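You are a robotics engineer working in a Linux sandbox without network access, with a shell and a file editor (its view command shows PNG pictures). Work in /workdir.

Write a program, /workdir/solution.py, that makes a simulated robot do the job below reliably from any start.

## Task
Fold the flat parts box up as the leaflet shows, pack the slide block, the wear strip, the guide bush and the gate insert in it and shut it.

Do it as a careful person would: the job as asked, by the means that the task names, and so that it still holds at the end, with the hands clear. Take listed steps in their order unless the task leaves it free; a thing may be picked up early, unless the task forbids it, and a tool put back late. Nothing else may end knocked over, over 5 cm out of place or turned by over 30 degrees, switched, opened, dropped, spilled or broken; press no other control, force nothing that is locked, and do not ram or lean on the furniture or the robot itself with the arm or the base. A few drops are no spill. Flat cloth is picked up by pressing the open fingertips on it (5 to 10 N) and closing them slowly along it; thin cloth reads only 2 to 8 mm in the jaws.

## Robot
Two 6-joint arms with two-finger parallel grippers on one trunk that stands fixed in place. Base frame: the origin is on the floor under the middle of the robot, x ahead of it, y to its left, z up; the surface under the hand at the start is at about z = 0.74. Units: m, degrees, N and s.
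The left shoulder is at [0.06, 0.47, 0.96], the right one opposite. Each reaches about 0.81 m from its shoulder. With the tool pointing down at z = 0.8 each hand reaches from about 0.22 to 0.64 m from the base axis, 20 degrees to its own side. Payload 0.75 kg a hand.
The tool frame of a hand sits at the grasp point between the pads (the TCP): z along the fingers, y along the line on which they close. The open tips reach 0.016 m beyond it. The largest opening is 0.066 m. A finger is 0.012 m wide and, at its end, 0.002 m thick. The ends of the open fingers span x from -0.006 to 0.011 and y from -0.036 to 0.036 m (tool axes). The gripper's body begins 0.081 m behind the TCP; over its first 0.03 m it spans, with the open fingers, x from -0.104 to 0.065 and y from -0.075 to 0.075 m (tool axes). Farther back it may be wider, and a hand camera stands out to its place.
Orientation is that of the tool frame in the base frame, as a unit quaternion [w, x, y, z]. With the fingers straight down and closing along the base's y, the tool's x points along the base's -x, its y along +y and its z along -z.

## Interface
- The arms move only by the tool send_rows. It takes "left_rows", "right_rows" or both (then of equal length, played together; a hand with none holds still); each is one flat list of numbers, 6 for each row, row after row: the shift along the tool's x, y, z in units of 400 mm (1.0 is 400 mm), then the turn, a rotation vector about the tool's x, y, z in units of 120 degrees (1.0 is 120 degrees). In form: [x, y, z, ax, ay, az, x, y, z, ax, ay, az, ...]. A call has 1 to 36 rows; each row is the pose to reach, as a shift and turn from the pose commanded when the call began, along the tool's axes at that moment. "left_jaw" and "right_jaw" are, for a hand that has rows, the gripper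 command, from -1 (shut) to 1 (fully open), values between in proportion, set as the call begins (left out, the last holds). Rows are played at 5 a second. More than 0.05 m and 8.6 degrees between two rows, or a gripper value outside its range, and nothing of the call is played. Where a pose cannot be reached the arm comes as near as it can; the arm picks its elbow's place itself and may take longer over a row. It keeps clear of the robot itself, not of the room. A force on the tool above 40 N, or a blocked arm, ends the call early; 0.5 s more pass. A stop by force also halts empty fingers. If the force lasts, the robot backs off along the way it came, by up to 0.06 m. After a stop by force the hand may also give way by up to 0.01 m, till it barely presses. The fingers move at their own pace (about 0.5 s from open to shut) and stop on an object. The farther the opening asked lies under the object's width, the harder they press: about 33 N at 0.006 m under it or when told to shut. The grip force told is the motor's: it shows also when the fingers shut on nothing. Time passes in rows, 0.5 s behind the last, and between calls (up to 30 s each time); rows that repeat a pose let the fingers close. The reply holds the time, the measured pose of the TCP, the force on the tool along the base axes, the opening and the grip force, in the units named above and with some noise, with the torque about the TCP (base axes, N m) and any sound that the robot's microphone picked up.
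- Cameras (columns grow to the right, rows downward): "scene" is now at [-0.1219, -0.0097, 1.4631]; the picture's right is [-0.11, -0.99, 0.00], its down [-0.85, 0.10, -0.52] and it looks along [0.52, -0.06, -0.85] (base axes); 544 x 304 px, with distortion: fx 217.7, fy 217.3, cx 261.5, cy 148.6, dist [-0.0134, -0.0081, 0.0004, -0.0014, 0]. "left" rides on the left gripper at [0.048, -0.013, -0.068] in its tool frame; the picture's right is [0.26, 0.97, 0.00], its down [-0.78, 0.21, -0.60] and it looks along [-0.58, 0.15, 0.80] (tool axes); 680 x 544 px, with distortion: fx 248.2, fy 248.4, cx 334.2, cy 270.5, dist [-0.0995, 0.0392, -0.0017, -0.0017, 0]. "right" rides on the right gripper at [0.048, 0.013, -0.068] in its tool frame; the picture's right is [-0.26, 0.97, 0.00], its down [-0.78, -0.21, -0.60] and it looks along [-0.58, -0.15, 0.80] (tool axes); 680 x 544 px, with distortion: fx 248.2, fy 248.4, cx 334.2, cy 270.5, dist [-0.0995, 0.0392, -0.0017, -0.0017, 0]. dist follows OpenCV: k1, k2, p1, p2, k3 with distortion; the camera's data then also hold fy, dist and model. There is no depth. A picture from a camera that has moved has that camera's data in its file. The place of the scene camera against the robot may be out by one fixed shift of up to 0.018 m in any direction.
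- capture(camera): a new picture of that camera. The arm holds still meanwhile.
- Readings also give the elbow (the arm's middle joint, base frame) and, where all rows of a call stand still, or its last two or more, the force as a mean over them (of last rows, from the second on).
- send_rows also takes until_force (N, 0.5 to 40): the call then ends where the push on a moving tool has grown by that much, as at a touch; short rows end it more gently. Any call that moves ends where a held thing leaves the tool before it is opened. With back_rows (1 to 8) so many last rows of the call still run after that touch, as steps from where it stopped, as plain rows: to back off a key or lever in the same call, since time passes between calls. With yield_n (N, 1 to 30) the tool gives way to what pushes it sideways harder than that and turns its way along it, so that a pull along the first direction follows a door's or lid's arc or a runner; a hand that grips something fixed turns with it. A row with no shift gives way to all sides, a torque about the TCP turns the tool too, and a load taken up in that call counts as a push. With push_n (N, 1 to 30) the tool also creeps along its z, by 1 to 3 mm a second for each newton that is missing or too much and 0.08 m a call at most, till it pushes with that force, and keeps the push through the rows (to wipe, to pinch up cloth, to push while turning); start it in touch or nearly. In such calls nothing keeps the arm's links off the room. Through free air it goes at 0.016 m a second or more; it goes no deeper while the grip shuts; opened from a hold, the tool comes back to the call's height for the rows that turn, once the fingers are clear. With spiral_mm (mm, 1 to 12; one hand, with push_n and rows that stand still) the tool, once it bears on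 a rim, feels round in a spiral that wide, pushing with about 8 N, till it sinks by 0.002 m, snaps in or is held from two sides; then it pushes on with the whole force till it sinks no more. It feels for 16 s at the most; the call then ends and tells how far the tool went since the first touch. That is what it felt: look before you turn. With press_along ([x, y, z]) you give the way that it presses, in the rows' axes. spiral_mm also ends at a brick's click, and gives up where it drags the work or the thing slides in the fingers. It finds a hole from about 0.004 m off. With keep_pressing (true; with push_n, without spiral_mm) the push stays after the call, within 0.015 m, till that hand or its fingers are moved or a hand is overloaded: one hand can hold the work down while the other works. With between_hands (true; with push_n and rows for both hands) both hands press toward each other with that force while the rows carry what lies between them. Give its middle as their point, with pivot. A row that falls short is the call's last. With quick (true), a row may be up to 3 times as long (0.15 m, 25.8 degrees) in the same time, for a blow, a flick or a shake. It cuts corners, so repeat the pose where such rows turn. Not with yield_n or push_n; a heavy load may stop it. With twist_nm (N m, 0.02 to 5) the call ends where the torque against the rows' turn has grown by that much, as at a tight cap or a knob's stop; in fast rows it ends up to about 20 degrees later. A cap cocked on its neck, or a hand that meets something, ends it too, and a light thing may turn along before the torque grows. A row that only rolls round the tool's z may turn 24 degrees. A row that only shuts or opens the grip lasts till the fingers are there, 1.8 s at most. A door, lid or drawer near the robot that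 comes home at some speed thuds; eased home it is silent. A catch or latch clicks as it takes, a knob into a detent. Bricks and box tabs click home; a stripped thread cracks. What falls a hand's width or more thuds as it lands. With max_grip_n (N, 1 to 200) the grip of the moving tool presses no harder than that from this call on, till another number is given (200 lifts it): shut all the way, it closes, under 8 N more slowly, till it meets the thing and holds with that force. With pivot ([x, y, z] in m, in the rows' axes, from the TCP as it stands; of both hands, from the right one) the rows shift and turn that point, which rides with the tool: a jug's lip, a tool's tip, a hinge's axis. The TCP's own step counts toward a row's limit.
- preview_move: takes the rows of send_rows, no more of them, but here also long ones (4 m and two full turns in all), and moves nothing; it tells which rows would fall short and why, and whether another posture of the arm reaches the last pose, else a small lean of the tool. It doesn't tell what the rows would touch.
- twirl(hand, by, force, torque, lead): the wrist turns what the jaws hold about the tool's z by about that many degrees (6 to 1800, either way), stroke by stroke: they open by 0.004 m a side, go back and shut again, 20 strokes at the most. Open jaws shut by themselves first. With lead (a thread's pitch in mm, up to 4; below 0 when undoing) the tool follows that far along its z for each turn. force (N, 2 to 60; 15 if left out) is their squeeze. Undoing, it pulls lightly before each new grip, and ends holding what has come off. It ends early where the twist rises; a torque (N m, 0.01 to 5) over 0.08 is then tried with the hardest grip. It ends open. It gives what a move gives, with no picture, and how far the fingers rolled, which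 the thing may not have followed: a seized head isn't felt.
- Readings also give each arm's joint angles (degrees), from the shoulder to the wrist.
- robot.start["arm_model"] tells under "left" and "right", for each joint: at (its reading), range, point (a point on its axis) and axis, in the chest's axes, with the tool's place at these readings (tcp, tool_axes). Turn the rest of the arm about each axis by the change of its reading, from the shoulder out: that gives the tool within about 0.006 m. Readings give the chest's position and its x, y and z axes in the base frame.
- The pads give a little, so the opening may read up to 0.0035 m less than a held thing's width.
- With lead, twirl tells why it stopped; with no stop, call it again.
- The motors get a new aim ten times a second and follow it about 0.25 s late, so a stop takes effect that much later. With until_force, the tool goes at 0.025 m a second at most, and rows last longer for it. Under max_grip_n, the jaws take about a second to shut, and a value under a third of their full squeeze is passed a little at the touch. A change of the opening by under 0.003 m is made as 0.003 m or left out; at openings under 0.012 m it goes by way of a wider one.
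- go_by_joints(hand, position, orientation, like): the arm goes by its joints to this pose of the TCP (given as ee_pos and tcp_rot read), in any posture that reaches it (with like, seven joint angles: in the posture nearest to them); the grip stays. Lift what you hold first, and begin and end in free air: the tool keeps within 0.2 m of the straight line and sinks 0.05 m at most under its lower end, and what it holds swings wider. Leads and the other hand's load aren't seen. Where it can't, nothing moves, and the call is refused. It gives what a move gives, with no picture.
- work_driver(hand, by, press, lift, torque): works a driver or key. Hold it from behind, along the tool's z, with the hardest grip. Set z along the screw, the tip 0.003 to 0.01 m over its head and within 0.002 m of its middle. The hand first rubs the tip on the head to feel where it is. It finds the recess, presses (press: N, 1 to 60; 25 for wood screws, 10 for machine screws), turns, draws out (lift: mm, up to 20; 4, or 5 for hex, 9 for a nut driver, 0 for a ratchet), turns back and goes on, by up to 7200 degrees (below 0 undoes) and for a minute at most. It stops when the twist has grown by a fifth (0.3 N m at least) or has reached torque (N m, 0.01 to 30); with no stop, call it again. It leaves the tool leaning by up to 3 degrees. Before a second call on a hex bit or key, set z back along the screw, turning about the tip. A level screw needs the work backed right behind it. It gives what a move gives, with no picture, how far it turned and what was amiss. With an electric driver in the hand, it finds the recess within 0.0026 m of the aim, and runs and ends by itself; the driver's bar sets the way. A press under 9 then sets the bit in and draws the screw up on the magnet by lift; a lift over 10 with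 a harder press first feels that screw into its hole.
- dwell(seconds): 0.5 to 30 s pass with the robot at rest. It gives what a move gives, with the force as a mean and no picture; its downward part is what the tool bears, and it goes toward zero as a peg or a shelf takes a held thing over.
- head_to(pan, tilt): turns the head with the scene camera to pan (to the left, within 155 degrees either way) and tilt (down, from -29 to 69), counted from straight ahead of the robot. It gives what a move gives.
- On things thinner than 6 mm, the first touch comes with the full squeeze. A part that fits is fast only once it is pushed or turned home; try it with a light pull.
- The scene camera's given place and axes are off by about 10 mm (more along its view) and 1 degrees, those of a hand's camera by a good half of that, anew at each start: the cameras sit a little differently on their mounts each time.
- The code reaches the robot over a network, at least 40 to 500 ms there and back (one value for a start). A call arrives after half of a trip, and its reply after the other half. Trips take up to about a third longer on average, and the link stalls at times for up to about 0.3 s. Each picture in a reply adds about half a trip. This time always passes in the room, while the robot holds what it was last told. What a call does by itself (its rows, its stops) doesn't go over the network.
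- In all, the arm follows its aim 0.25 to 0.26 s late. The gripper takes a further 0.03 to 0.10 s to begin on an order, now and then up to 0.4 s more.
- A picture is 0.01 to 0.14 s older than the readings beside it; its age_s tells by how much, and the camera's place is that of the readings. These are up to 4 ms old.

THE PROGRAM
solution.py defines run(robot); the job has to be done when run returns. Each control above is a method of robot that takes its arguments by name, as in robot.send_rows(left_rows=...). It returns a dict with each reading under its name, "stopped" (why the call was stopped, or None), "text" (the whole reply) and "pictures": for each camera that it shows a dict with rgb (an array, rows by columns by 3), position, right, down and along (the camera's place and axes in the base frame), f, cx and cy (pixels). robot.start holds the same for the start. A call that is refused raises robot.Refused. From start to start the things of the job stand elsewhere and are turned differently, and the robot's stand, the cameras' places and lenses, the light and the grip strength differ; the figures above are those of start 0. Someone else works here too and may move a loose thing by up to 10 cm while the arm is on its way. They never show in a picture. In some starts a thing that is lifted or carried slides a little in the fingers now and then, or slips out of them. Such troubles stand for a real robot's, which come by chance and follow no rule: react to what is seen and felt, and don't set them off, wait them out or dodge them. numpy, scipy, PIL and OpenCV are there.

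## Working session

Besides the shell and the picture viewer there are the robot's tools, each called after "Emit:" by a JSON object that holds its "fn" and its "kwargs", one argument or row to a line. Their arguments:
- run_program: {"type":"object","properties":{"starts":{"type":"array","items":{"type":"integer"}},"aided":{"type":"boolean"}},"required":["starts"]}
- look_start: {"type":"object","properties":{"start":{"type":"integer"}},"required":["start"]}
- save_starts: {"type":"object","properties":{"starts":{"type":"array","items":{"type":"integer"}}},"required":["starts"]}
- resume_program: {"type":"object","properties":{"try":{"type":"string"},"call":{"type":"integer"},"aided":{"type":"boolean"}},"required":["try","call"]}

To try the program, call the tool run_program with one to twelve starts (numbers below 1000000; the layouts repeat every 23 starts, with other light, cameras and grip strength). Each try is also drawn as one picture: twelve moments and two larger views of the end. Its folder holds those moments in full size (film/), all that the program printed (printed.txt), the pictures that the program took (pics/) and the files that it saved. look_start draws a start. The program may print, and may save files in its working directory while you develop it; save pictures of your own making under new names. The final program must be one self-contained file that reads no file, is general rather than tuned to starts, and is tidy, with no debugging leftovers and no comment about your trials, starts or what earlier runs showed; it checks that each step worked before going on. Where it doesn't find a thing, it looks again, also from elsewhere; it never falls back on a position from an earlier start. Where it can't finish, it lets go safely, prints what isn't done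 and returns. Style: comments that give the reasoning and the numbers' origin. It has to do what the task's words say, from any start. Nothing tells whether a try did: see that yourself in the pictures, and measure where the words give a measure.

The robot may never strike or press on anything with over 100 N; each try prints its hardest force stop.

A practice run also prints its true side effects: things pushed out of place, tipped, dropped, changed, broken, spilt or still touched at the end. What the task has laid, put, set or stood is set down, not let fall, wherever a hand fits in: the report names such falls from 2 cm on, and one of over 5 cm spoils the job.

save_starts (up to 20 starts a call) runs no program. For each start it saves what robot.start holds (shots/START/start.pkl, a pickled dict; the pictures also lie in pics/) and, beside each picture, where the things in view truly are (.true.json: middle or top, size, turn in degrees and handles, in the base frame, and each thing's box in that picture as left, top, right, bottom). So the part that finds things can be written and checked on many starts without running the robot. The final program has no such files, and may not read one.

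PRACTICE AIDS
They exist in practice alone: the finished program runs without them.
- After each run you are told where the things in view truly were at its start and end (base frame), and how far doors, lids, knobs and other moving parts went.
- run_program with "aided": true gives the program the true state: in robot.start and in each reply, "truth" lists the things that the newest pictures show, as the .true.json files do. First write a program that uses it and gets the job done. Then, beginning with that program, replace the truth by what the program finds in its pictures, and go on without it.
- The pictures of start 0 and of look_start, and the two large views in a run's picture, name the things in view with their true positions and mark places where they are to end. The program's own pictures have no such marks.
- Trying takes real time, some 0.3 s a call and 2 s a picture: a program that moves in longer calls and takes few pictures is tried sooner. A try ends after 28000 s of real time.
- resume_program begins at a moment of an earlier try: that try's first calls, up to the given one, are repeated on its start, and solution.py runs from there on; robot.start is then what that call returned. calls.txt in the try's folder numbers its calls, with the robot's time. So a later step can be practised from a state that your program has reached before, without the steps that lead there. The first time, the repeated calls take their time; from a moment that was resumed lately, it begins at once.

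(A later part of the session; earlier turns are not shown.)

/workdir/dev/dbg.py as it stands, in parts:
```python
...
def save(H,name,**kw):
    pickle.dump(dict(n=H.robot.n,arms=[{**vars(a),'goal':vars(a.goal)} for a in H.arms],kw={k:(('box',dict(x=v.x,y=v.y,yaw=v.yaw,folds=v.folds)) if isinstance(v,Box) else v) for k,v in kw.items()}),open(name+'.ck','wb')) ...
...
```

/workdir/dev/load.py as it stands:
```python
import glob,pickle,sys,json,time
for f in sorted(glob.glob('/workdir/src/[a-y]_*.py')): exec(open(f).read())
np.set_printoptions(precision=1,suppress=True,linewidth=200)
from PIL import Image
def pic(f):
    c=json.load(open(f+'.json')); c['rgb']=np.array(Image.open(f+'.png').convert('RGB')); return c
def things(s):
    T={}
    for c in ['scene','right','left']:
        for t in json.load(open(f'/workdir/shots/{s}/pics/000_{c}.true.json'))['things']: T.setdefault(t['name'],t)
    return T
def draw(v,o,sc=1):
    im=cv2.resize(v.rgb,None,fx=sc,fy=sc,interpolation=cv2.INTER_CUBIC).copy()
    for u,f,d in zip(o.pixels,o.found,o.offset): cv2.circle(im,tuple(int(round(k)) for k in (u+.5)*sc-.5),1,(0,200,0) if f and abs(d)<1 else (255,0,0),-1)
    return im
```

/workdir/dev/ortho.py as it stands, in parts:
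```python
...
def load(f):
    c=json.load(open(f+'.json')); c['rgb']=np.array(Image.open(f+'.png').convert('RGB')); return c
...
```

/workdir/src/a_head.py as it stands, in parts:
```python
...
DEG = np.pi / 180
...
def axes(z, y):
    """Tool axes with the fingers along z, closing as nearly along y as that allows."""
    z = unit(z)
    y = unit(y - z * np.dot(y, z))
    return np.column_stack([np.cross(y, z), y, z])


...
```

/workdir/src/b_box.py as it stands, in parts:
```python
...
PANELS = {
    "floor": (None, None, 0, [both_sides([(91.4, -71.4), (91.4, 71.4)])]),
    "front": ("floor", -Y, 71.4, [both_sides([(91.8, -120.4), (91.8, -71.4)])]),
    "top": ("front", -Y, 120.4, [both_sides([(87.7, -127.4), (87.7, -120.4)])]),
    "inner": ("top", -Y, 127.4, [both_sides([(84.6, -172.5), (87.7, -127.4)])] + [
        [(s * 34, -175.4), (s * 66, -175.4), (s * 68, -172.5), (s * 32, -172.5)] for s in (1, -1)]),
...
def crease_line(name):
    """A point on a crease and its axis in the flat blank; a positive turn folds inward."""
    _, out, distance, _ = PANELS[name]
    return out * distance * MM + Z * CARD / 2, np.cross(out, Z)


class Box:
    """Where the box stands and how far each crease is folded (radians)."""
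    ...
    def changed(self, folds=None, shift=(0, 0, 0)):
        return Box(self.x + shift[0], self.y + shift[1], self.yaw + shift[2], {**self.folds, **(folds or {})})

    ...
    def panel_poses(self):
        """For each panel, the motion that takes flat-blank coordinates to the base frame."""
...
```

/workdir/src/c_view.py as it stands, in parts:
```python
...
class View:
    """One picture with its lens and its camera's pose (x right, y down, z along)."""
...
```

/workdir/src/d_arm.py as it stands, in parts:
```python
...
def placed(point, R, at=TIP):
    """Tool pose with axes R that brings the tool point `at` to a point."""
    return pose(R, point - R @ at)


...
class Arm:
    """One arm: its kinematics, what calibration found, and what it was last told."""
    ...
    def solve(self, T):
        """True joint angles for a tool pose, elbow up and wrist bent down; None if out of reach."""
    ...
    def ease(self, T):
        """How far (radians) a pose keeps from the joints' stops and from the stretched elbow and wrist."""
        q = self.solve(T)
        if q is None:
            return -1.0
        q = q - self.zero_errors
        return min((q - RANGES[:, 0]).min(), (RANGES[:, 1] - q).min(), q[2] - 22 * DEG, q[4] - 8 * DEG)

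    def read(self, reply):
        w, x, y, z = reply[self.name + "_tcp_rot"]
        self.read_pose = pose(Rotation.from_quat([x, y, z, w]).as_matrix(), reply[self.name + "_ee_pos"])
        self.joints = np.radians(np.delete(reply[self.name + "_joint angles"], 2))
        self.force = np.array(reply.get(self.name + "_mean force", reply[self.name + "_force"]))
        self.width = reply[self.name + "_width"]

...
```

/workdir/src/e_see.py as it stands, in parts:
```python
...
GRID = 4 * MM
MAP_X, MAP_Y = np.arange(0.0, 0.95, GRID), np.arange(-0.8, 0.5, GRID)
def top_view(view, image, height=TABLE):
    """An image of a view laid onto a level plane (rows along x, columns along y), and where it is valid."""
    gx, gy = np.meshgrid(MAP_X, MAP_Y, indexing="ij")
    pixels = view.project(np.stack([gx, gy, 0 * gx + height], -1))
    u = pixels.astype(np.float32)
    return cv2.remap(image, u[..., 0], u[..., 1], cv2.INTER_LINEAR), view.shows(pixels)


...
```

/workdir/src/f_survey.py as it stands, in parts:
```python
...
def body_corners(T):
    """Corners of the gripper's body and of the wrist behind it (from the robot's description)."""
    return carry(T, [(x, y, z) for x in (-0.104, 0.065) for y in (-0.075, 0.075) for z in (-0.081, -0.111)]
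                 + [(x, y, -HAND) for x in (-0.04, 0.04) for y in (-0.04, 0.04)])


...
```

```bash
cd /workdir; cat src/e_see.py src/f_survey.py; cat dev/dbg.py dev/build.sh dev/last.sh; cat /tmp/exp.py
```

```text
# ---------------------------------------------------------------- finding and following the box
GRID = 4 * MM
MAP_X, MAP_Y = np.arange(0.0, 0.95, GRID), np.arange(-0.8, 0.5, GRID)


def top_view(view, image, height=TABLE):
    """An image of a view laid onto a level plane (rows along x, columns along y), and where it is valid."""
    gx, gy = np.meshgrid(MAP_X, MAP_Y, indexing="ij")
    pixels = view.project(np.stack([gx, gy, 0 * gx + height], -1))
    u = pixels.astype(np.float32)
    return cv2.remap(image, u[..., 0], u[..., 1], cv2.INTER_LINEAR), view.shows(pixels)


def paleness(view):
    """Top view of how much less yellow than the table's wood each place is: 0 wood, 1 card."""
    rgb, valid = top_view(view, view.rgb.astype(np.float32))
    tint = np.log((rgb[..., 2] + 5) / (rgb[..., 0] + 5))
    middle = valid & (np.abs(MAP_X - 0.48) < 0.2)[:, None] & (np.abs(MAP_Y + 0.2) < 0.35)
    wood, card = np.percentile(tint[middle], [20, 85])
    return (tint - wood) / (card - wood), rgb, valid


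def stamp(outlines, yaw, size):
    """Outlines (mm) turned by yaw, filled on a square of map cells with the origin in its middle."""
    image = np.zeros((size, size), np.uint8)
    for outline in outlines:
        cells = np.array(outline) * MM @ turn(Z * yaw)[:2, :2].T / GRID + size // 2
        cv2.fillPoly(image, [np.round(cells[:, ::-1] * 16).astype(np.int32)], 1, shift=4)
    return image


def best_stamp(evidence, outlines, yaws, size):
    """Place (x, y, yaw) where outlines hold most positive evidence and a 20 mm band round them least."""
    best = (-np.inf,)
    for yaw in yaws:
        inside = stamp(outlines, yaw, size)
        template = 2.0 * inside - cv2.dilate(inside, np.ones((11, 11), np.uint8))
        template[cv2.erode(inside, np.ones((11, 11), np.uint8)) > 0] = 0.3
        fit = cv2.filter2D(evidence.astype(np.float32), -1, template.astype(np.float32), borderType=cv2.BORDER_CONSTANT)
        i, j = np.unravel_index(fit.argmax(), fit.shape)
        best = max(best, (fit[i, j] / np.abs(template).sum(), MAP_X[i], MAP_Y[j], yaw))
    return best


def find_blank(view):
    """The flat blank in a scene picture, or None."""
    pale, rgb, valid = paleness(view)
    bright = rgb[..., 2] > 0.62 * np.percentile(rgb[..., 2][valid], 97)
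    evidence = np.where(bright, np.clip(4 * (pale - 0.5), -1, 1), -1) * valid
    outlines = [piece for name in PANELS for piece in PANELS[name][3]]
    match, x, y, yaw = best_stamp(evidence, outlines, np.radians(np.arange(-180, 180, 3)), 171)
    return Box(x, y, yaw) if match > 0.4 else None


def align_camera(view, box, slack):
    """Correct a view's camera so that the box's borders fit; returns how many do, and the covariance.

    A coarse search over shifts of up to `slack` on the table comes first, as the blank has many
    parallel edges that a local fit could confuse."""
    outline = Outline(view, box)
    if len(outline.local) < 40:
        return 0, None

    def contrast(shift):
        return border_score(view, outline, view.project(carry(box.changed(shift=shift).frame, outline.local)), 4)

    shifts = np.arange(-slack, slack + MM, 5 * MM)
    turns = np.arange(-slack, slack + MM, 15 * MM) * 3.5
    shift = max(((dx, dy, da) for dx in shifts for dy in shifts for da in turns), key=contrast)
    view.camera = box.frame @ inverse(box.changed(shift=shift).frame) @ view.camera
    poses = box.panel_poses()
    for reach in (16, 10, 6, 4, 3, 2):
        outline = Outline(view, box)
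        outline.snap(reach)
        x = np.zeros(6)
        for _ in range(3):
            weights = 1 / np.hypot(1, outline.misfit(poses, view.camera @ nudge(x)) * 3 / reach)
            x, covariance = least_squares(
                lambda x: np.r_[outline.misfit(poses, view.camera @ nudge(x)) * weights, x[:3] / 0.01, x[3:] / 0.05], x, 1)
        view.camera = view.camera @ nudge(x)
    return np.mean(outline.found & (np.abs(outline.offset) < 1)), covariance


def finger_edges():
    """Points on the three straight borders that each open fingertip shows its hand's camera."""
    edges = []
    for s in (1, -1):
        near, far = finger(s) + 4.9 * MM * X, finger(s) - 5 * MM * X
        inner, outer = np.array([-0.34, 0.09 * s, -1]) * MM, np.array([0.23, 0.37 * s, -1]) * MM
        back = near + 1.6 * MM * s * Y
        edges += [(near - 2 * MM * X, far + 2 * MM * X), (far + 3 * inner, far + 38 * inner), (back + 2 * outer, back + 20 * outer)]
    return np.array([np.linspace(a, b, 12) for a, b in edges]) + 0.3 * MM * Z


class FingerPicture:
    """The black fingers against the brightest background that any of a hand's pictures had."""

    def __init__(self, arm, views):
        self.arm, self.view, self.points = arm, views[0], finger_edges()
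        self.image = cv2.GaussianBlur(np.max([v.rgb.mean(2) for v in views], 0), (0, 0), 0.7)
        shifts = np.stack(np.meshgrid(*[np.arange(-n, n + 1, 2) * MM for n in (12, 12, 30)]), -1).reshape(-1, 3)
        self.mount_error = np.r_[max(shifts, key=self.contrast), 0, 0, 0]
        for reach in (6, 3):
            pixels, self.normals = self.borders(self.mount_error)
            steps = np.arange(-reach, reach + 0.1, 0.25)
            level = self.view.sample(self.image, pixels[:, :, None] + steps[:, None] * self.normals[:, :, None])
            self.targets = pixels + steps[2:-2][np.abs(level[..., 4:] - level[..., :-4]).argmax(-1)][..., None] * self.normals
            self.trust = 1
            for _ in range(2):
                self.mount_error, _ = least_squares(lambda x: np.r_[self.misfit(x), x / MOUNT_SPREAD], self.mount_error, 2)
                self.trust = 1 / np.hypot(1, self.misfit(self.mount_error) / self.trust)

    def borders(self, mount_error):
        pixels = self.view.project(self.points, self.arm.mount @ nudge(mount_error))
        along = pixels[:, -1:] - pixels[:, :1]
        return pixels, along[..., ::-1] * [1, -1] / np.linalg.norm(along, axis=-1, keepdims=True)

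    def contrast(self, shift):
        pixels, normals = self.borders(np.r_[shift, 0, 0, 0])
        return np.abs(self.view.sample(self.image, pixels + 4 * normals) - self.view.sample(self.image, pixels - 4 * normals)).sum()

    def misfit(self, mount_error):
        return np.sum((self.borders(mount_error)[0] - self.targets) * self.normals, -1).ravel() * self.trust


# How far the joints' zeros and a camera's seat may be out: the robot's description gives 2 to 6
# degrees at the hand, and about 6 mm (more along the view) and 0.6 degrees at the mount.
ZERO_SPREAD = np.radians([1.2, 1.2, 1.2, 3, 3, 3])
MOUNT_SPREAD = np.r_[4 * MM, 4 * MM, 10 * MM, [0.7 * DEG] * 3]


class Sighting:
    """A hand camera's pose as the flat blank showed it, beside the readings of that moment."""

    def __init__(self, arm, view, box, covariance):
        self.arm, self.joints, self.read_pose = arm, arm.joints, arm.read_pose
        self.camera_in_box = inverse(box.frame) @ view.camera
        spread = 4 * covariance + np.diag([0.4 * MM] * 3 + [0.12 * DEG] * 3) ** 2
        self.weights = np.linalg.inv(np.linalg.cholesky(spread))

    def misfit(self, box, errors):
        tool = self.arm.corrected(self.joints, self.read_pose, errors[:6])
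        miss = inverse(box.frame @ self.camera_in_box) @ tool @ self.arm.mount @ nudge(errors[6:])
        return self.weights @ np.r_[miss[:3, 3], rotvec_of(miss[:3, :3])]


def adjust(arms, box, sightings, fingers):
    """Fit the joints' zeros, the cameras' seats and the blank's place to all sightings at once."""
    spread = np.r_[0.05, 0.05, 0.2, np.tile(np.r_[ZERO_SPREAD, MOUNT_SPREAD], len(arms))]

    def misfits(x):
        errors, moved = dict(zip(arms, x[3:].reshape(-1, 12))), box.changed(shift=x[:3])
        return [s.misfit(moved, errors[s.arm]) for s in sightings] + [f.misfit(errors[f.arm][6:]) for f in fingers]

    x = np.concatenate([np.zeros(3)] + [np.r_[arm.zero_errors, arm.mount_error] for arm in arms])
    trust = np.ones(len(sightings) + len(fingers))
    for _ in range(3):
        x, _ = least_squares(lambda x: np.concatenate([x / spread] + [m * w for m, w in zip(misfits(x), trust)]), x, 1)
        trust = [1 / np.hypot(1, np.sqrt(np.mean(m ** 2)) / 2) for m in misfits(x)]
    for arm, errors in zip(arms, x[3:].reshape(-1, 12)):
        arm.zero_errors, arm.mount_error = errors[:6], errors[6:]
    return box.changed(shift=x[:3])
# ---------------------------------------------------------------- looking round and calibrating
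DOWN = axes(-Z, Y)
PARK = {"left": placed([0.30, 0.33, 1.03], DOWN), "right": placed([0.31, -0.42, 1.03], DOWN)}
# The robot's own deck overhangs the table out to x = 0.16; the leaflet stands from x = 0.64 on.
DECK_EDGE, LEAFLET = 0.16, 0.64


def leaning(tilt, toward, y):
    """Tool axes with the hand leaning from upright toward a level direction."""
    return axes(-Z * np.cos(tilt) - unit(toward) * np.sin(tilt), y)


def heading(angle):
    return np.array([np.cos(angle), np.sin(angle), 0])


def body_corners(T):
    """Corners of the gripper's body and of the wrist behind it (from the robot's description)."""
    return carry(T, [(x, y, z) for x in (-0.104, 0.065) for y in (-0.075, 0.075) for z in (-0.081, -0.111)]
                 + [(x, y, -HAND) for x in (-0.04, 0.04) for y in (-0.04, 0.04)])


def viewpoints(arm, target, count):
    """Tool poses whose camera sees the target, chosen to differ as much as they can in every joint."""
    choice = []
    for tilt, distance in ((0, 0.3), (25, 0.24), (45, 0.24), (55, 0.3)):
        for azimuth in np.radians(np.arange(0, 360, 30 if tilt else 360)):
            for roll in np.radians(np.arange(0, 360, 30)):
                R = leaning(tilt * DEG, heading(azimuth), heading(roll))
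                # The fingers hide the lower half of the picture; the upper half's middle lies 20 degrees off the tool's z.
                T = placed(target - R @ turn(-Y * 20 * DEG) @ Z * distance, R, arm.mount[:3, 3])
                corners = np.vstack([body_corners(T), carry(T, TIP)])
                if (arm.ease(T) > 10 * DEG and corners[:, 2].min() > TABLE + 0.085
                        and DECK_EDGE + 0.03 < corners[:, 0].min() and corners[:, 0].max() < LEAFLET):
                    q = arm.solve(T)
                    if abs(q[3]) < 65 * DEG and abs(q[5]) < 140 * DEG:
                        choice.append((q * [3, 3, 2, 1, 1.5, 0.5], T))
    if len(choice) < count:
        raise GiveUp(f"the {arm.name} hand finds no place to look at the box from")
    chosen = [max(choice, key=lambda c: c[1][2, 3] - c[1][2, 2])]
    while len(chosen) < count:
        chosen.append(max(choice, key=lambda c: min(np.linalg.norm(c[0] - d[0]) for d in chosen)))
    route = [chosen.pop(0)]
    while chosen:
        route.append(chosen.pop(int(np.argmin([np.abs(c[0] - route[-1][0]).max() for c in chosen]))))
    return [T for _, T in route]


def calibrate(hands, box):
    """Use the flat blank as a target to find where hands and cameras truly are; returns the blank's place."""
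    sightings, fingers = [], []
    for arm in (hands.right, hands.left):
        target = carry(box.frame, [0, 0.02, 0])
        home = (arm.shoulder - target) * [1, 1, 0]
        target += unit(home) * max(np.linalg.norm(home) - 0.64, 0)
        views, used = [], 0
        for T in viewpoints(arm, target, 9):
            hands.go(arm, T)
            hands.set_jaws(arm, OPEN)
            views.append(hands.look(arm))
            fit, covariance = align_camera(views[-1], box, (75, 45, 30, 15)[min(used, 3)] * MM)
            log(arm.name, 'fit %.2f' % fit, (views[-1].camera[:3, 3] - arm.camera[:3, 3]) / MM, arm.joints / DEG)  #DBG
            if fit > 0.75:
                used += 1
                sightings.append(Sighting(arm, views[-1], box, covariance))
                box = adjust(hands.arms, box, sightings, fingers)
        if used < 5:
            raise GiveUp(f"the {arm.name} hand's camera does not make out the flat box")
        fingers.append(FingerPicture(arm, views))
        box = adjust(hands.arms, box, sightings, fingers)
        log(arm.name, 'zero', arm.zero_errors / DEG, 'mount', arm.mount_error[:3] / MM, arm.mount_error[3:] / DEG, 'finger px %.2f' % np.abs(fingers[-1].misfit(arm.mount_error)).mean(), 'box %.1f %.1f %.2f' % (box.x / MM, box.y / MM, box.yaw / DEG))  #DBG
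        hands.go(arm, PARK[arm.name])
    return box
import pickle, time, json
np.set_printoptions(precision=1,suppress=True,linewidth=200)
LOG=open('log.txt','w')
def log(*a): print(*a,file=LOG); LOG.flush()
SHORT={'right side':'RS','left side':'LS','back wall':'BW','front wall':'FW','wall top':'WT','inner wall':'IW','right back ear':'RBE','left back ear':'LBE','right front ear':'RFE','left front ear':'LFE','lid':'LID','lid flap':'FLAP','right lid wing':'RW','left lid wing':'LW'}
TRUE={'right side':'right side','left side':'left side','back wall':'back','front wall':'front','wall top':'top','inner wall':'inner','right back ear':'right back ear','left back ear':'left back ear','right front ear':'right front ear','left front ear':'left front ear','lid':'lid','lid flap':'flap','right lid wing':'right wing','left lid wing':'left wing'}
def tstr(r):
    o=[]
    for t in r.get('truth') or []:
        n=t['name'].replace('flat parts box','').strip()
        if n=='': o.insert(0,'[%.0f %.0f %.0f y%d t%s]'%(*(np.array(t['centre'])*1000),t['yaw'],t['tilt']))
        elif 'now' in t and abs(t['now'])>1.5: o.append('%s=%d'%(SHORT[n],round(t['now'])))
    return ' '.join(o)
def true_box(r,old=None):
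    T={t['name'].replace('flat parts box','').strip():t for t in r.get('truth') or []}
    if '' not in T: return old
    t=T['']; yaw=t['yaw']*DEG
    f=dict(old.folds) if old else {}
    f.update({TRUE[n]:t['now']*DEG for n,t in T.items() if n in TRUE})
    return Box(T['']['centre'][0],T['']['centre'][1],yaw,f)
class Count:
    def __init__(s,r,n=0): s.r=r; s.n=n; s.start=r.start; s.Refused=r.Refused; s.truth=r.start
    def __getattr__(s,k):
        f=getattr(s.r,k)
        def g(**kw):
            r=f(**kw); s.n+=1
            if r.get('truth'): s.truth=r
            return r
        return g
def save(H,name,**kw):
    pickle.dump(dict(n=H.robot.n,arms=[{**vars(a),'goal':vars(a.goal)} for a in H.arms],kw={k:(('box',dict(x=v.x,y=v.y,yaw=v.yaw,folds=v.folds)) if isinstance(v,Box) else v) for k,v in kw.items()}),open(name+'.ck','wb')); log('CHECKPOINT',name,H.robot.n,'t=%.0f'%H.reply['time'])
def restore(robot):
    import base64
    d=pickle.loads(base64.b64decode(CK)); H=Hands.__new__(Hands); H.robot=Count(robot,d['n']); H.left,H.right=H.arms=Arm('left'),Arm('right'); H.reply=robot.start
    for a,v in zip(H.arms,d['arms']): vars(a).update(v); a.goal=Push(**v['goal']) if v.get('goal') else Push(a.aim)
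    return H,{k:(Box(**v[1]) if isinstance(v,tuple) and v[0]=='box' else v) for k,v in d['kw'].items()}
def snap(H,*cams):
    for c in cams or ('scene',): H.robot.capture(camera=c)
    return tstr(H.robot.truth)
def inbox(box,p): return carry(inverse(box.frame),p)/MM

def bstr(b): return '[%.1f %.1f y%.1f] '%(b.x/MM,b.y/MM,b.yaw/DEG)+' '.join('%s=%d'%(SHORT[k],round(b.folds[n]/DEG)) for k,n in TRUE.items() if abs(b.folds[n])>1.5*DEG)
NV=[0]
def keep(H,v,box=None):
    NV[0]+=1; pickle.dump(dict(rgb=v.rgb,focal=v.focal,centre=v.centre,dist=v.dist,camera=v.camera,truth=H.robot.truth.get('truth'),box=box and dict(x=box.x,y=box.y,yaw=box.yaw,folds=box.folds)),open('view%03d.pkl'%H.robot.n,'wb'))
def overview(H,a,box,at=(0,.05,0),height=.2):
    target=carry(box.frame,at); best=None
    for roll in np.radians(np.arange(0,360,30)):
        R=axes(-Z,heading(roll)); T=placed(target-R@turn(-Y*22*DEG)@Z*(height+.084),R,a.mount[:3,3])
        if a.ease(T)>.1 and body_corners(T)[:,0].min()>DECK_EDGE:
            c=np.abs(a.solve(T)-a.joints).max()
            if best is None or c<best[0]: best=(c,T)
    H.go(a,best[1]); H.set_jaws(a,OPEN,max_grip_n=200); return H.look(a)
def cheat(H,a,box,**k):
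    v=overview(H,a,box,**k); keep(H,v,box); t=true_box(H.robot.truth,box)
    off=getattr(cheat,'off',None)
    b=box.changed(t.folds) if off is None or t is box else t.changed(shift=off)
    b=refine([v],b,[n for n in CREASES if abs(b.folds[n])>2*DEG],reaches=(12,8,5,3,2))
    if off is None: cheat.off=(b.x-t.x,b.y-t.y,0)
    log('  seen',bstr(b),'fit %.2f'%b.fit,'| true',tstr(H.robot.truth)); return b
#!/bin/bash
# build.sh exp.py [checkpoint.ck] : sources + debug helpers + experiment
cd /workdir; for f in src/[a-y]_*.py dev/dbg.py "$1"; do cat $f; echo; echo; done > solution.py
if [ -n "$2" ]; then echo "CK='$(base64 -w0 $2)'" >> solution.py; python3 -c "import pickle;print('resume call',pickle.load(open('$2','rb'))['n'])"; fi
python3 -m py_compile solution.py && rm -rf __pycache__
#!/bin/bash
d=$(ls -d /workdir/runs/* | tail -1); echo $d; cat $d/log.txt; tail -5 $d/printed.txt
def drag(H,a,box,goal,N=10):
    best=None
    for sx in (1,-1):
      for k in (1,-1):
        G=placed(np.array([sx*92,96,2.8])*MM,axes(-Z,Y*k)); c=(min(a.ease(b.frame@G) for b in(box,goal)),sx,k,G)
        if best is None or c[0]>best[0]: best=c
    G=best[3]; log(best[:3])
    H.go(a,raised(box.frame@G,HOVER)); H.move(a,raised(box.frame@G,.006),step=.02,jaw=50*MM); H.settle(a)
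    path=[box.frame@G]*2+line(box.frame@G,goal.frame@G,6*MM)
    H.play({a:[Push(T,-Z*N) for T in path]}); log('lag',H.lag(a)/MM,a.force)
    H.move(a,raised(a.aim,HOVER),step=.025); H.set_jaws(a,OPEN)
    v=H.look(a); b=follow([v],goal,slack=30*MM); log('drag',bstr(goal),bstr(b),b.fit,tstr(H.robot.truth)); return b
def run(robot):
    H,kw=restore(robot); box=kw['box']; a=H.right
    box=drag(H,a,box,Box(.345,-.22,-98*DEG))
    box=drag(H,a,box,Box(box.x,box.y,-123*DEG))
    box=drag(H,a,box,Box(.345,-.22,-112*DEG))
    for name,along,L,want in (('right side',0,49.3,62),('left side',0,49.3,62),('right wing',.2,40.8,86),('left wing',.2,40.8,86),('flap',0,40.8,90)):
        box=fold_panel(H,a,box,name,along,L*MM,want*DEG); save(H,name.replace(' ','_'),box=box)
```

```bash
cd /workdir; ls start0 start0/pics shots/0 shots/0/pics; cat shots/0/pics/*scene*.true.json | head -c 6000; ls runs/024_start0 runs/024_start0/film; cat runs/024_start0/printed.txt | tail -30
```

```text
shots/0:
pics
start.pkl

shots/0/pics:
000_left.json
000_left.png
000_left.true.json
000_right.json
000_right.png
000_right.true.json
000_scene.json
000_scene.png
000_scene.true.json

start0:
pics

start0/pics:
000_left.json
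000_left.png
000_right.json
000_right.png
000_scene.json
000_scene.png
{"time_s": 0.0, "things": [{"name": "flat parts box", "centre": [0.352, -0.146, 0.741], "size": [0.183, 0.143, 0.003], "yaw": -98.0, "tilt": 0, "foot_top_z": [0.74, 0.743], "box": [260, 122, 308, 152]}, {"name": "slide block", "centre": [0.473, 0.059, 0.761], "size": [0.05, 0.032, 0.018], "yaw": 160.0, "tilt": 0, "foot_top_z": [0.752, 0.77], "box": [225, 108, 236, 121]}, {"name": "flat parts box inside", "top": [0.354, -0.146, 0.743], "size": [0.156, 0.106], "yaw": -98.0}, {"name": "wear strip", "centre": [0.417, 0.172, 0.76], "size": [0.054, 0.028, 0.016], "yaw": 160.0, "tilt": 0, "foot_top_z": [0.752, 0.768], "box": [196, 121, 208, 135]}, {"name": "guide bush", "centre": [0.387, 0.091, 0.761], "size": [0.036, 0.036, 0.018], "yaw": 160.0, "tilt": 0, "foot_top_z": [0.752, 0.77], "box": [219, 127, 228, 137]}, {"name": "gate insert", "centre": [0.503, 0.14, 0.76], "size": [0.034, 0.034, 0.017], "yaw": 160.0, "tilt": 0, "foot_top_z": [0.752, 0.769], "box": [206, 106, 217, 115]}, {"name": "flat parts box right side", "centre": [0.336, -0.261, 0.741], "moves": "turns", "axis": [-0.99, 0.14, 0.0], "pivot": [0.339, -0.236, 0.741], "now": 0.0, "shut_open": [90.0, 0.0], "box": [305, 123, 321, 152]}, {"name": "flat parts box back wall", "centre": [0.448, -0.159, 0.741], "moves": "turns", "axis": [-0.14, -0.99, 0.0], "pivot": [0.423, -0.156, 0.741], "now": -0.0, "shut_open": [90.0, 0.0], "box": [261, 112, 305, 123]}, {"name": "flat parts box right back ear", "centre": [0.431, -0.274, 0.741], "handles": [[0.452, -0.273, 0.741]], "moves": "turns", "axis": [-0.14, -0.99, 0.0], "pivot": [0.403, -0.271, 0.741], "now": 0.0, "shut_open": [90.0, 0.0], "box": [305, 112, 316, 123]}, {"name": "flat parts box front wall", "centre":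 [0.257, -0.132, 0.741], "moves": "turns", "axis": [0.14, 0.99, 0.0], "pivot": [0.282, -0.136, 0.741], "now": -0.0, "shut_open": [90.0, 0.0], "box": [259, 150, 309, 163]}, {"name": "flat parts box right front ear", "centre": [0.239, -0.247, 0.741], "handles": [[0.218, -0.239, 0.741]], "moves": "turns", "axis": [0.14, 0.99, 0.0], "pivot": [0.268, -0.252, 0.741], "now": -0.0, "shut_open": [90.0, 0.0], "box": [309, 151, 321, 163]}, {"name": "grey kit board", "centre": [0.449, 0.123, 0.746], "size": [0.19, 0.2, 0.012], "yaw": 160.0, "tilt": 0, "foot_top_z": [0.74, 0.752], "box": [184, 101, 245, 147]}, {"name": "flat parts box wall top", "centre": [0.23, -0.128, 0.741], "moves": "turns", "axis": [0.14, 0.99, 0.0], "pivot": [0.233, -0.129, 0.741], "now": -0.0, "shut_open": [90.0, 0.0], "box": [261, 163, 298, 164]}, {"name": "flat parts box left side", "centre": [0.369, -0.031, 0.741], "moves": "turns", "axis": [0.99, -0.14, 0.0], "pivot": [0.365, -0.055, 0.741], "now": 0.0, "shut_open": [90.0, 0.0], "box": [248, 122, 261, 150]}, {"name": "flat parts box lid", "centre": [0.538, -0.172, 0.741], "moves": "turns", "axis": [-0.14, -0.99, 0.0], "pivot": [0.472, -0.163, 0.741], "now": 0.0, "shut_open": [90.0, 0.0], "box": [262, 90, 303, 113]}, {"name": "flat parts box right lid wing", "centre": [0.526, -0.277, 0.741], "handles": [[0.535, -0.293, 0.741]], "moves": "turns", "axis": [-0.99, 0.14, 0.0], "pivot": [0.526, -0.258, 0.741], "now": 0.0, "shut_open": [90.0, 0.0], "box": [301, 92, 312, 112]}]}runs/024_start0:
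calls.txt
film
film.png
left_side.ck
log.txt
pics
printed.txt
right_side.ck
right_wing.ck
solution.py
view085.pkl
view097.pkl
view110.pkl
view128.pkl
view144.pkl
view147.pkl
view163.pkl
view179.pkl
view196.pkl
view211.pkl
view214.pkl
view231.pkl
view248.pkl
view267.pkl

runs/024_start0/film:
00_91s.png
01_106s.png
02_127s.png
03_143s.png
04_163s.png
05_193s.png
06_217s.png
07_258s.png
08_286s.png
09_319s.png
10_373s.png
11_400s.png
Traceback (most recent call last):
  File "solution.py", line 1046, in run
    box=fold_panel(H,a,box,name,along,L*MM,want*DEG); save(H,name.replace(' ','_'),box=box)
  File "solution.py", line 929, in fold_panel
    hands.go(arm, raised(Fork(hands, arm, box, name, along, 13 * MM).goal(0, OPEN).T, HOVER))
    ~~~~~~~~^^^^^^^^^^^^^^^^^^^^^^^^^^^^^^^^^^^^^^^^^^^^^^^^^^^^^^^^^^^^^^^^^^^^^^^^^^^^^^^^^
  File "solution.py", line 490, in go
    order = arm.order_for(T)
  File "solution.py", line 444, in order_for
    raise GiveUp(f"the {self.name} hand cannot reach {np.round(T[:3, 3], 3)}")
<run_path>.GiveUp: the right hand cannot reach [ 0.6 -0.2  0.9]
```

View /workdir/start0/pics/000_scene.png

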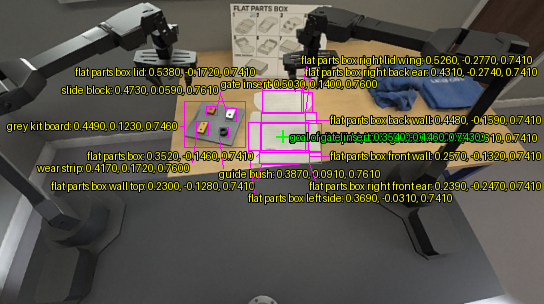

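```bash
cd /workdir; cat /tmp/plot.py | head -50; ls /tmp/*.png | head -50; ls runs; cat runs/024_start0/log.txt
```

```text
exec(open('dev/load.py').read())
S=760
im=np.full((S,1200,3),255,np.uint8)
def px(p): return (int(600-p[1]*1000),int(740-p[0]*1000))
for x in np.arange(0,.8,.1): cv2.line(im,px((x,.6)),px((x,-.6)),(220,220,220)); cv2.putText(im,'%.1f'%x,px((x,.59)),0,.5,(0,0,0))
for y in np.arange(-.6,.61,.1): cv2.line(im,px((0,y)),px((.85,y)),(220,220,220)); cv2.putText(im,'%.1f'%y,px((.0,y)),0,.5,(0,0,0))
names=set()
for s in range(23):
    T=things(s); names|=set(T)
    if 'grey kit board' in T:
        b=T['grey kit board']; R=turn(Z*b['yaw']*DEG)
        C=[np.array(b['centre'])+R@[i*b['size'][0]/2,j*b['size'][1]/2,0] for i,j in((1,1),(1,-1),(-1,-1),(-1,1))]
        cv2.polylines(im,[np.array([px(c) for c in C])],True,(120,120,120))
        c=min(C,key=lambda c:c[1]); cv2.putText(im,str(s),px(c),0,.45,(200,0,0))
    else: print('no board',s)
    f=T['flat parts box']; cv2.arrowedLine(im,px(f['centre']),px(np.array(f['centre'])+turn(Z*f['yaw']*DEG)@Y*.05),(0,0,200)); cv2.putText(im,str(s),px(f['centre']),0,.45,(0,0,200))
    for n in ('slide block','wear strip','guide bush','gate insert'):
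        if n in T: cv2.circle(im,px(T[n]['centre']),3,(0,160,0),-1)
for r in (.6,.715,.765):
    cv2.circle(im,px((.06,.47)),int(r*1000),(255,150,0)); 
cv2.circle(im,px((.06,-.47)),600,(0,150,255))
Image.fromarray(im).save('/tmp/a.png'); print([n for n in names if 'flat' not in n])
/tmp/a.png
/tmp/b.png
003_start0
004_start0
005_start0
006_start0
007_start0
008_start0
009_start0
010_start0
011_start0
012_start0
013_start0
013_start1
013_start6
014_start0
015_start0
015_start14
015_start18
016_start0
016_start14
017_start0
018_start0
019_start0
020_start0
021_start0
022_start0
023_start0
024_start0
(np.float64(0.5295101723251839), 1, -1)
lag [  2.1 -11.4  -0.2] [4.9 6.2 5.4]
drag [345.0 -220.0 y-98.0]  [349.4 -203.8 y-99.7]  0.9159663865546218 [355 -206 741 y-100 t0]
(np.float64(0.4295978723708146), 1, -1)
lag [-3.2 -0.9 -0.4] [10.3  3.9  3.5]
drag [349.4 -203.8 y-123.0]  [332.0 -205.1 y-110.9]  0.9487179487179487 [338 -207 742 y-111 t0]
(np.float64(0.45299902756594357), 1, -1)
lag [  6.6 -11.9  -0.1] [-11.1   1.5  16.8]
drag [345.0 -220.0 y-112.0]  [338.8 -212.0 y-110.5]  0.9179331306990881 [344 -213 742 y-111 t0]
right side seen [337.1 -212.3 y-110.4] RS=-2 fit 0.98 doubt 1.7 | true [344 -213 742 y-111 t0]
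   stop None [-5.4 -8.8 16.9]
right side seen [337.5 -212.2 y-110.6] RS=33 fit 1.00 doubt 0.9 | true [345 -213 741 y-111 t0] RS=31
   stop stopped in row 3 (right hand): the force on the tool passed its limit at 40 N (the readings are from after the stop); the commanded pose is now the measured one [-0.9  0.6  5.5]
right side seen [365.2 -181.4 y-112.8] RS=37 fit 0.97 doubt 0.8 | true [373 -182 742 y-113 t0] RS=36
   stop stopped in row 3 (right hand): the force on the tool passed its limit at 40 N (the readings are from after the stop); the commanded pose is now the measured one [-3.  -1.2  4.7]
right side seen [380.3 -158.5 y-114.6] RS=39 fit 0.98 doubt 0.8 | true [388 -159 742 y-115 t0] RS=38
   stop None [-12.1 -13.5  21.5]
right side seen [390.0 -145.8 y-116.1] RS=70 fit 1.00 doubt 0.8 | true [397 -146 741 y-116 t0] RS=69
CHECKPOINT right_side 144 t=227
left side seen [388.1 -144.5 y-116.2] RS=71 LS=-2 fit 0.95 doubt 2.3 | true [397 -146 741 y-116 t0] RS=69
   stop None [5.8 5.7 0.8]
left side seen [385.1 -153.4 y-114.4] RS=72 LS=16 fit 0.97 doubt 1.4 | true [393 -155 741 y-115 t0] LS=14 RS=68
   stop None [5.3 5.1 1.7]
left side seen [383.5 -158.9 y-113.0] RS=72 LS=34 fit 0.94 doubt 0.9 | true [392 -161 741 y-113 t0] LS=33 RS=68
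   stop None [ 1.5  4.8 15.3]
left side seen [375.2 -184.2 y-110.8] RS=72 LS=32 fit 0.94 doubt 0.8 | true [383 -186 741 y-111 t0] LS=32 RS=68
   stop None [ 2.3  5.7 20.8]
left side seen [390.7 -176.4 y-117.9] RS=72 LS=64 fit 0.05 doubt 5.2 | true [396 -165 929 y-104 t60] LS=33 RS=68
CHECKPOINT left_side 211 t=325
right wing seen [398.6 -187.9 y-121.8] RS=72 LS=64 RW=77 fit 0.09 doubt 3.1 | true [555 -297 932 y70 t63] LS=33 RS=68
   pressed [593 -266 791 y56 t33] LS=34 BW=9 FW=2 WT=4 IW=4 LW=5 RS=68 LID=5
   stop None [ 6.4  0.9 10.5]
right wing seen [416.4 -202.8 y-126.1] RS=73 LS=64 RW=80 fit 0.21 doubt 1.9 | true [528 -250 743 y59 t1] LS=36 FW=2 WT=2 IW=2 RS=68
   pressed [526 -250 742 y60 t0] LS=79 RS=68
   stop None [7.1 0.1 9.3]
right wing seen [410.6 -197.8 y-121.4] RS=73 LS=64 RW=75 fit 0.26 doubt 1.3 | true [529 -244 742 y61 t0] LS=49 RS=67
   pressed [530 -244 742 y61 t0] LFE=6 LS=89 RS=67
   stop None [ 0.5 -0.8  9.4]
right wing seen [415.8 -189.2 y-117.2] RS=72 LS=64 RW=99 fit 0.26 doubt 8.0 | true [534 -235 742 y63 t0] LS=56 RS=67
CHECKPOINT right_wing 267 t=400
```

```bash
cd /workdir; cat dev/load.py; cat > /tmp/t.py <<'E'
exec(open('dev/load.py').read())
tiles=[]
for s in range(23):
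    v=View(pic(s,'scene'))
    rgb,valid=top_view(v,v.rgb)
    im=rgb[::-1,::-1].copy()
    for x in (.2,.4,.6): im[int((MAP_X[-1]-x)/GRID),::4]=(255,0,0)
    for y in (-.6,-.4,-.2,0,.2): im[::4,int((MAP_Y[-1]-y)/GRID)]=(255,0,0)
    im=im[15:215,40:].copy()
    cv2.putText(im,str(s),(3,14),0,.5,(255,255,0))
    tiles.append(im)
tiles.append(tiles[0]*0)
Image.fromarray(np.vstack([np.hstack(tiles[i*6:i*6+6]) for i in range(4)])).save('/tmp/a.png')
E
python3 /tmp/t.py
```

```text
import glob,pickle,sys,json,time
for f in sorted(glob.glob('/workdir/src/[a-y]_*.py')): exec(open(f).read())
np.set_printoptions(precision=1,suppress=True,linewidth=200)
from PIL import Image
def pic(f):
    c=json.load(open(f+'.json')); c['rgb']=np.array(Image.open(f+'.png').convert('RGB')); return c
def things(s):
    T={}
    for c in ['scene','right','left']:
        for t in json.load(open(f'/workdir/shots/{s}/pics/000_{c}.true.json'))['things']: T.setdefault(t['name'],t)
    return T
def draw(v,o,sc=1):
    im=cv2.resize(v.rgb,None,fx=sc,fy=sc,interpolation=cv2.INTER_CUBIC).copy()
    for u,f,d in zip(o.pixels,o.found,o.offset): cv2.circle(im,tuple(int(round(k)) for k in (u+.5)*sc-.5),1,(0,200,0) if f and abs(d)<1 else (255,0,0),-1)
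    return imTraceback (most recent call last):
  File "/tmp/t.py", line 4, in <module>
    v=View(pic(s,'scene'))
           ~~~^^^^^^^^^^^
TypeError: pic() takes 1 positional argument but 2 were given
```

View /tmp/a.png

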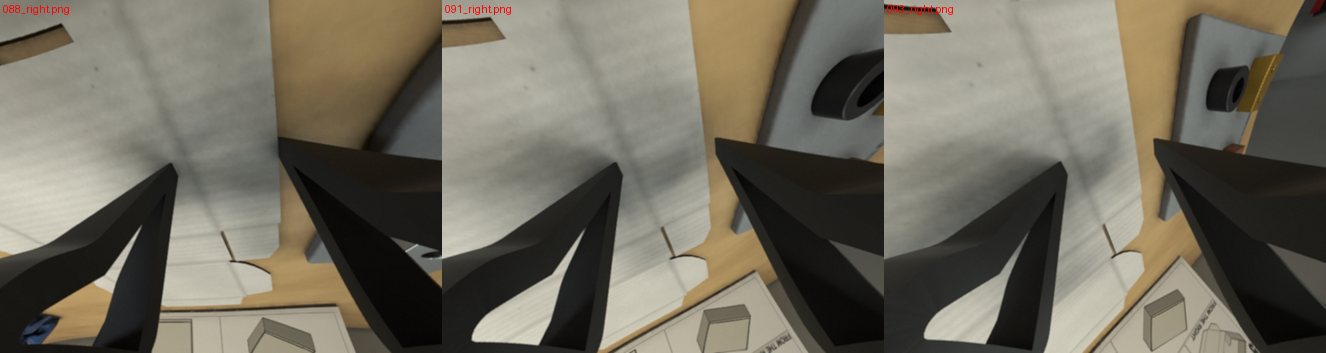

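```bash
cd /workdir; sed -i "s#pic(s,'scene')#pic(f'shots/{s}/pics/000_scene')#" /tmp/t.py; python3 /tmp/t.py
```

```text
(no output)
```

View /tmp/a.png

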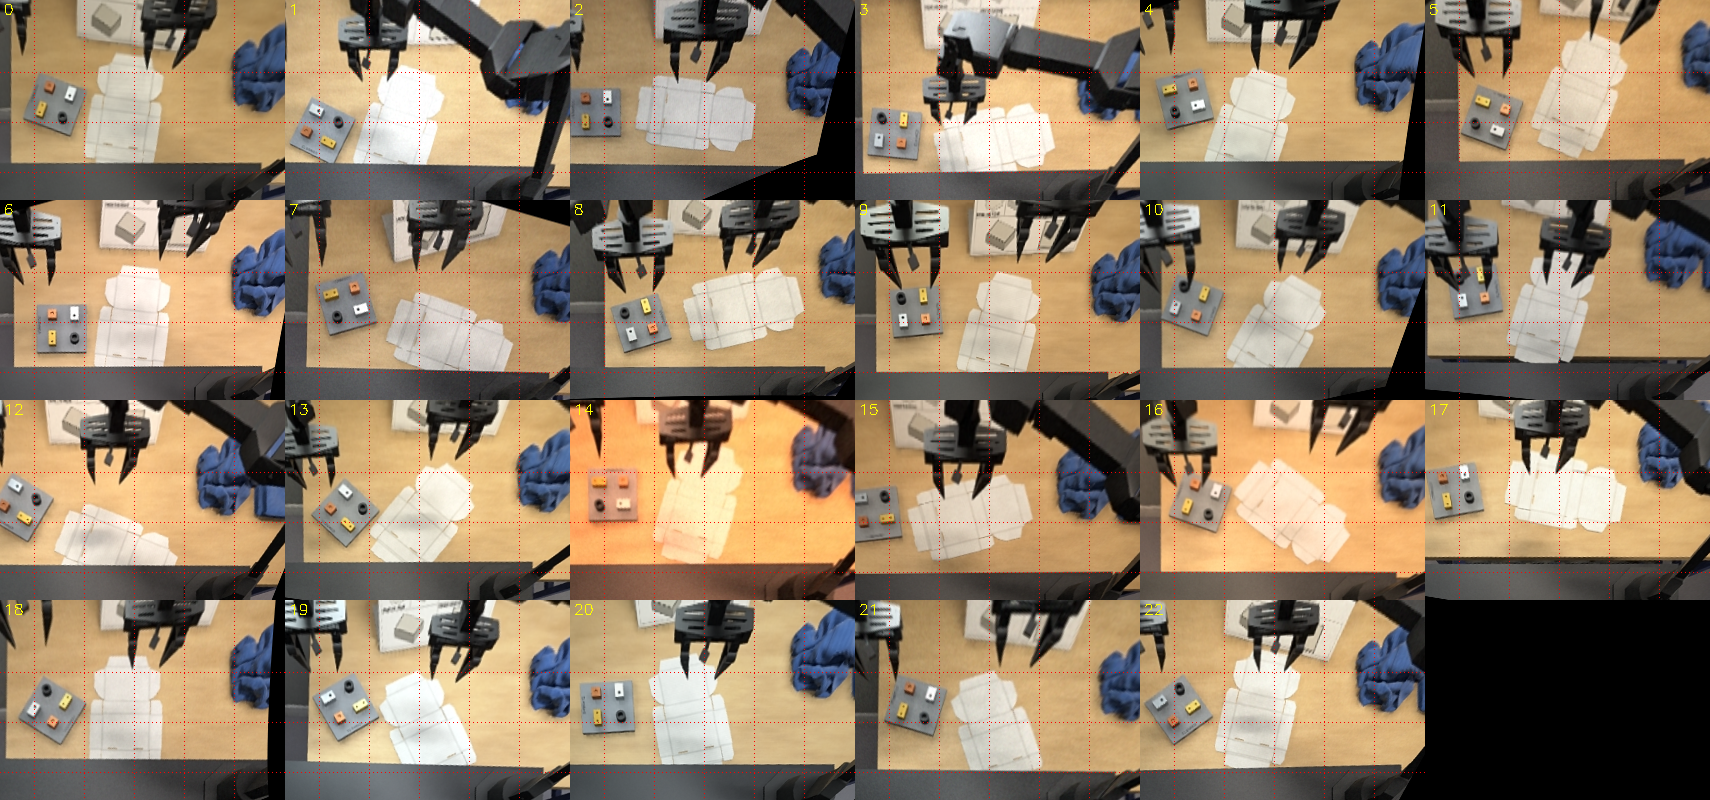

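```bash
cd /workdir
cat > /tmp/t.py <<'E'
exec(open('dev/load.py').read())
a=Arm('right')
def G(name,along,r,side):
    point,axis=crease_line(name); out=PANELS[name][1]
    return placed(point+np.abs(axis)*along+out*r,axes(-out,side*Z))
def check(box,name,along,angs):
    best=(-9,)
    for side in (1,-1):
        e=9;dk=9;q5=[]
        for th in angs:
            T=box.changed({name:th*DEG}).panel_poses()[name]@G(name,along,.025,side)
            e=min(e,a.ease(T)); c=body_corners(T); dk=min(dk,c[:,0].min()); q=a.solve(T)
            q5.append(None if q is None else np.round(q[3:]/DEG).astype(int))
        best=max(best,(round(e/DEG+0.001*side,3),round(dk,3),side,q5))
    return best
for s in range(23):
    f=things(s)['flat parts box']; box=Box(*f['centre'][:2],f['yaw']*DEG)
    print(s,f['centre'][:2],f['yaw'],*[(n[0],)+check(box,n,0,(60,75,90,110,130))[:2] for n in('right side','left side')])
for box in (Box(.35,-.30,-62*DEG),Box(.36,-.26,-75*DEG),Box(.36,-.2,-100*DEG),Box(.38,-.24,-140*DEG),Box(.36,-.25,-170*DEG)):
    print(box.x,box.y,box.yaw/DEG)
    for n,al in (('right side',0),('left side',0),('right wing',.2),('left wing',.2),('flap',0),('inner',0)):
        r=check(box,n,al,(60,90,120,143)); print('   ',n,*r[:3],*r[3])
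E
python3 /tmp/t.py
```

```text
0 [0.352, -0.146] -98.0 ('r', np.float64(18.473), np.float64(0.258)) ('l', -9)
1 [0.305, -0.108] -106.0 ('r', np.float64(9.11), np.float64(0.182)) ('l', -9)
2 [0.43, -0.099] 174.0 ('r', np.float64(7.695), np.float64(0.181)) ('l', -9)
3 [0.325, -0.174] -169.0 ('r', np.float64(17.236), np.float64(0.075)) ('l', np.float64(7.243), np.float64(0.226))
4 [0.297, -0.092] -109.0 ('r', np.float64(6.194), np.float64(0.163)) ('l', -9)
5 [0.422, -0.258] -113.0 ('r', np.float64(18.554), np.float64(0.274)) ('l', np.float64(-2.866), np.float64(0.298))
6 [0.327, -0.175] -97.0 ('r', np.float64(16.211), np.float64(0.237)) ('l', np.float64(6.049), np.float64(0.213))
7 [0.357, -0.249] 162.0 ('r', np.float64(24.724), np.float64(0.111)) ('l', np.float64(20.005), np.float64(0.256))
8 [0.445, -0.307] -167.0 ('r', np.float64(6.391), np.float64(0.194)) ('l', -9)
9 [0.322, -0.237] -104.0 ('r', np.float64(13.017), np.float64(0.206)) ('l', np.float64(14.811), np.float64(0.247))
10 [0.304, -0.189] -120.0 ('r', np.float64(2.868), np.float64(0.134)) ('l', np.float64(6.583), np.float64(0.179))
11 [0.381, -0.136] -107.0 ('r', np.float64(13.678), np.float64(0.254)) ('l', -9)
12 [0.294, -0.097] 159.0 ('r', np.float64(27.032), np.float64(0.051)) ('l', np.float64(19.499), np.float64(0.193))
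13 [0.348, -0.2] -130.0 ('r', np.float64(3.451), np.float64(0.151)) ('l', np.float64(-7.302), np.float64(0.225))
14 [0.396, -0.147] -107.0 ('r', np.float64(15.284), np.float64(0.269)) ('l', -9)
15 [0.423, -0.075] -166.0 ('r', np.float64(1.115), np.float64(0.175)) ('l', -9)
16 [0.489, -0.229] 142.0 ('r', np.float64(17.437), np.float64(0.268)) ('l', np.float64(-4.858), np.float64(0.373))
17 [0.513, -0.172] 169.0 ('r', np.float64(1.751), np.float64(0.263)) ('l', -9)
18 [0.332, -0.125] -91.0 ('r', np.float64(20.437), np.float64(0.266)) ('l', -9)
19 [0.294, -0.247] -63.0 ('r', np.float64(26.297), np.float64(0.21)) ('l', np.float64(24.543), np.float64(0.133))
20 [0.339, -0.151] -79.0 ('r', np.float64(25.971), np.float64(0.266)) ('l', np.float64(8.011), np.float64(0.189))
21 [0.315, -0.232] -71.0 ('r', np.float64(27.612), np.float64(0.236)) ('l', np.float64(24.568), np.float64(0.181))
22 [0.38, -0.129] -104.0 ('r', np.float64(15.322), np.float64(0.264)) ('l', -9)
0.35 -0.3 -62.0
    right side 29.951 0.259 1 [ 30  58 -51] [  0  38 -13] [-44  45  43] [-57  64  64]
    left side 30.741 0.186 -1 [-28  61  52] [ 0 39 17] [ 47  43 -40] [ 61  62 -64]
    right wing 6.645 0.433 1 [ 28  82 -27] [ 0 66 -8] [-32  68  19] [-52  81  32]
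    left wing 6.021 0.365 -1 [-28  86  28] [ 0 67 11] [ 33  67 -17] [ 54  78 -32]Traceback (most recent call last):
  File "/tmp/t.py", line 22, in <module>
    r=check(box,n,al,(60,90,120,143)); print('   ',n,*r[:3],*r[3])
                                                             ~^^^
IndexError: tuple index out of range
```

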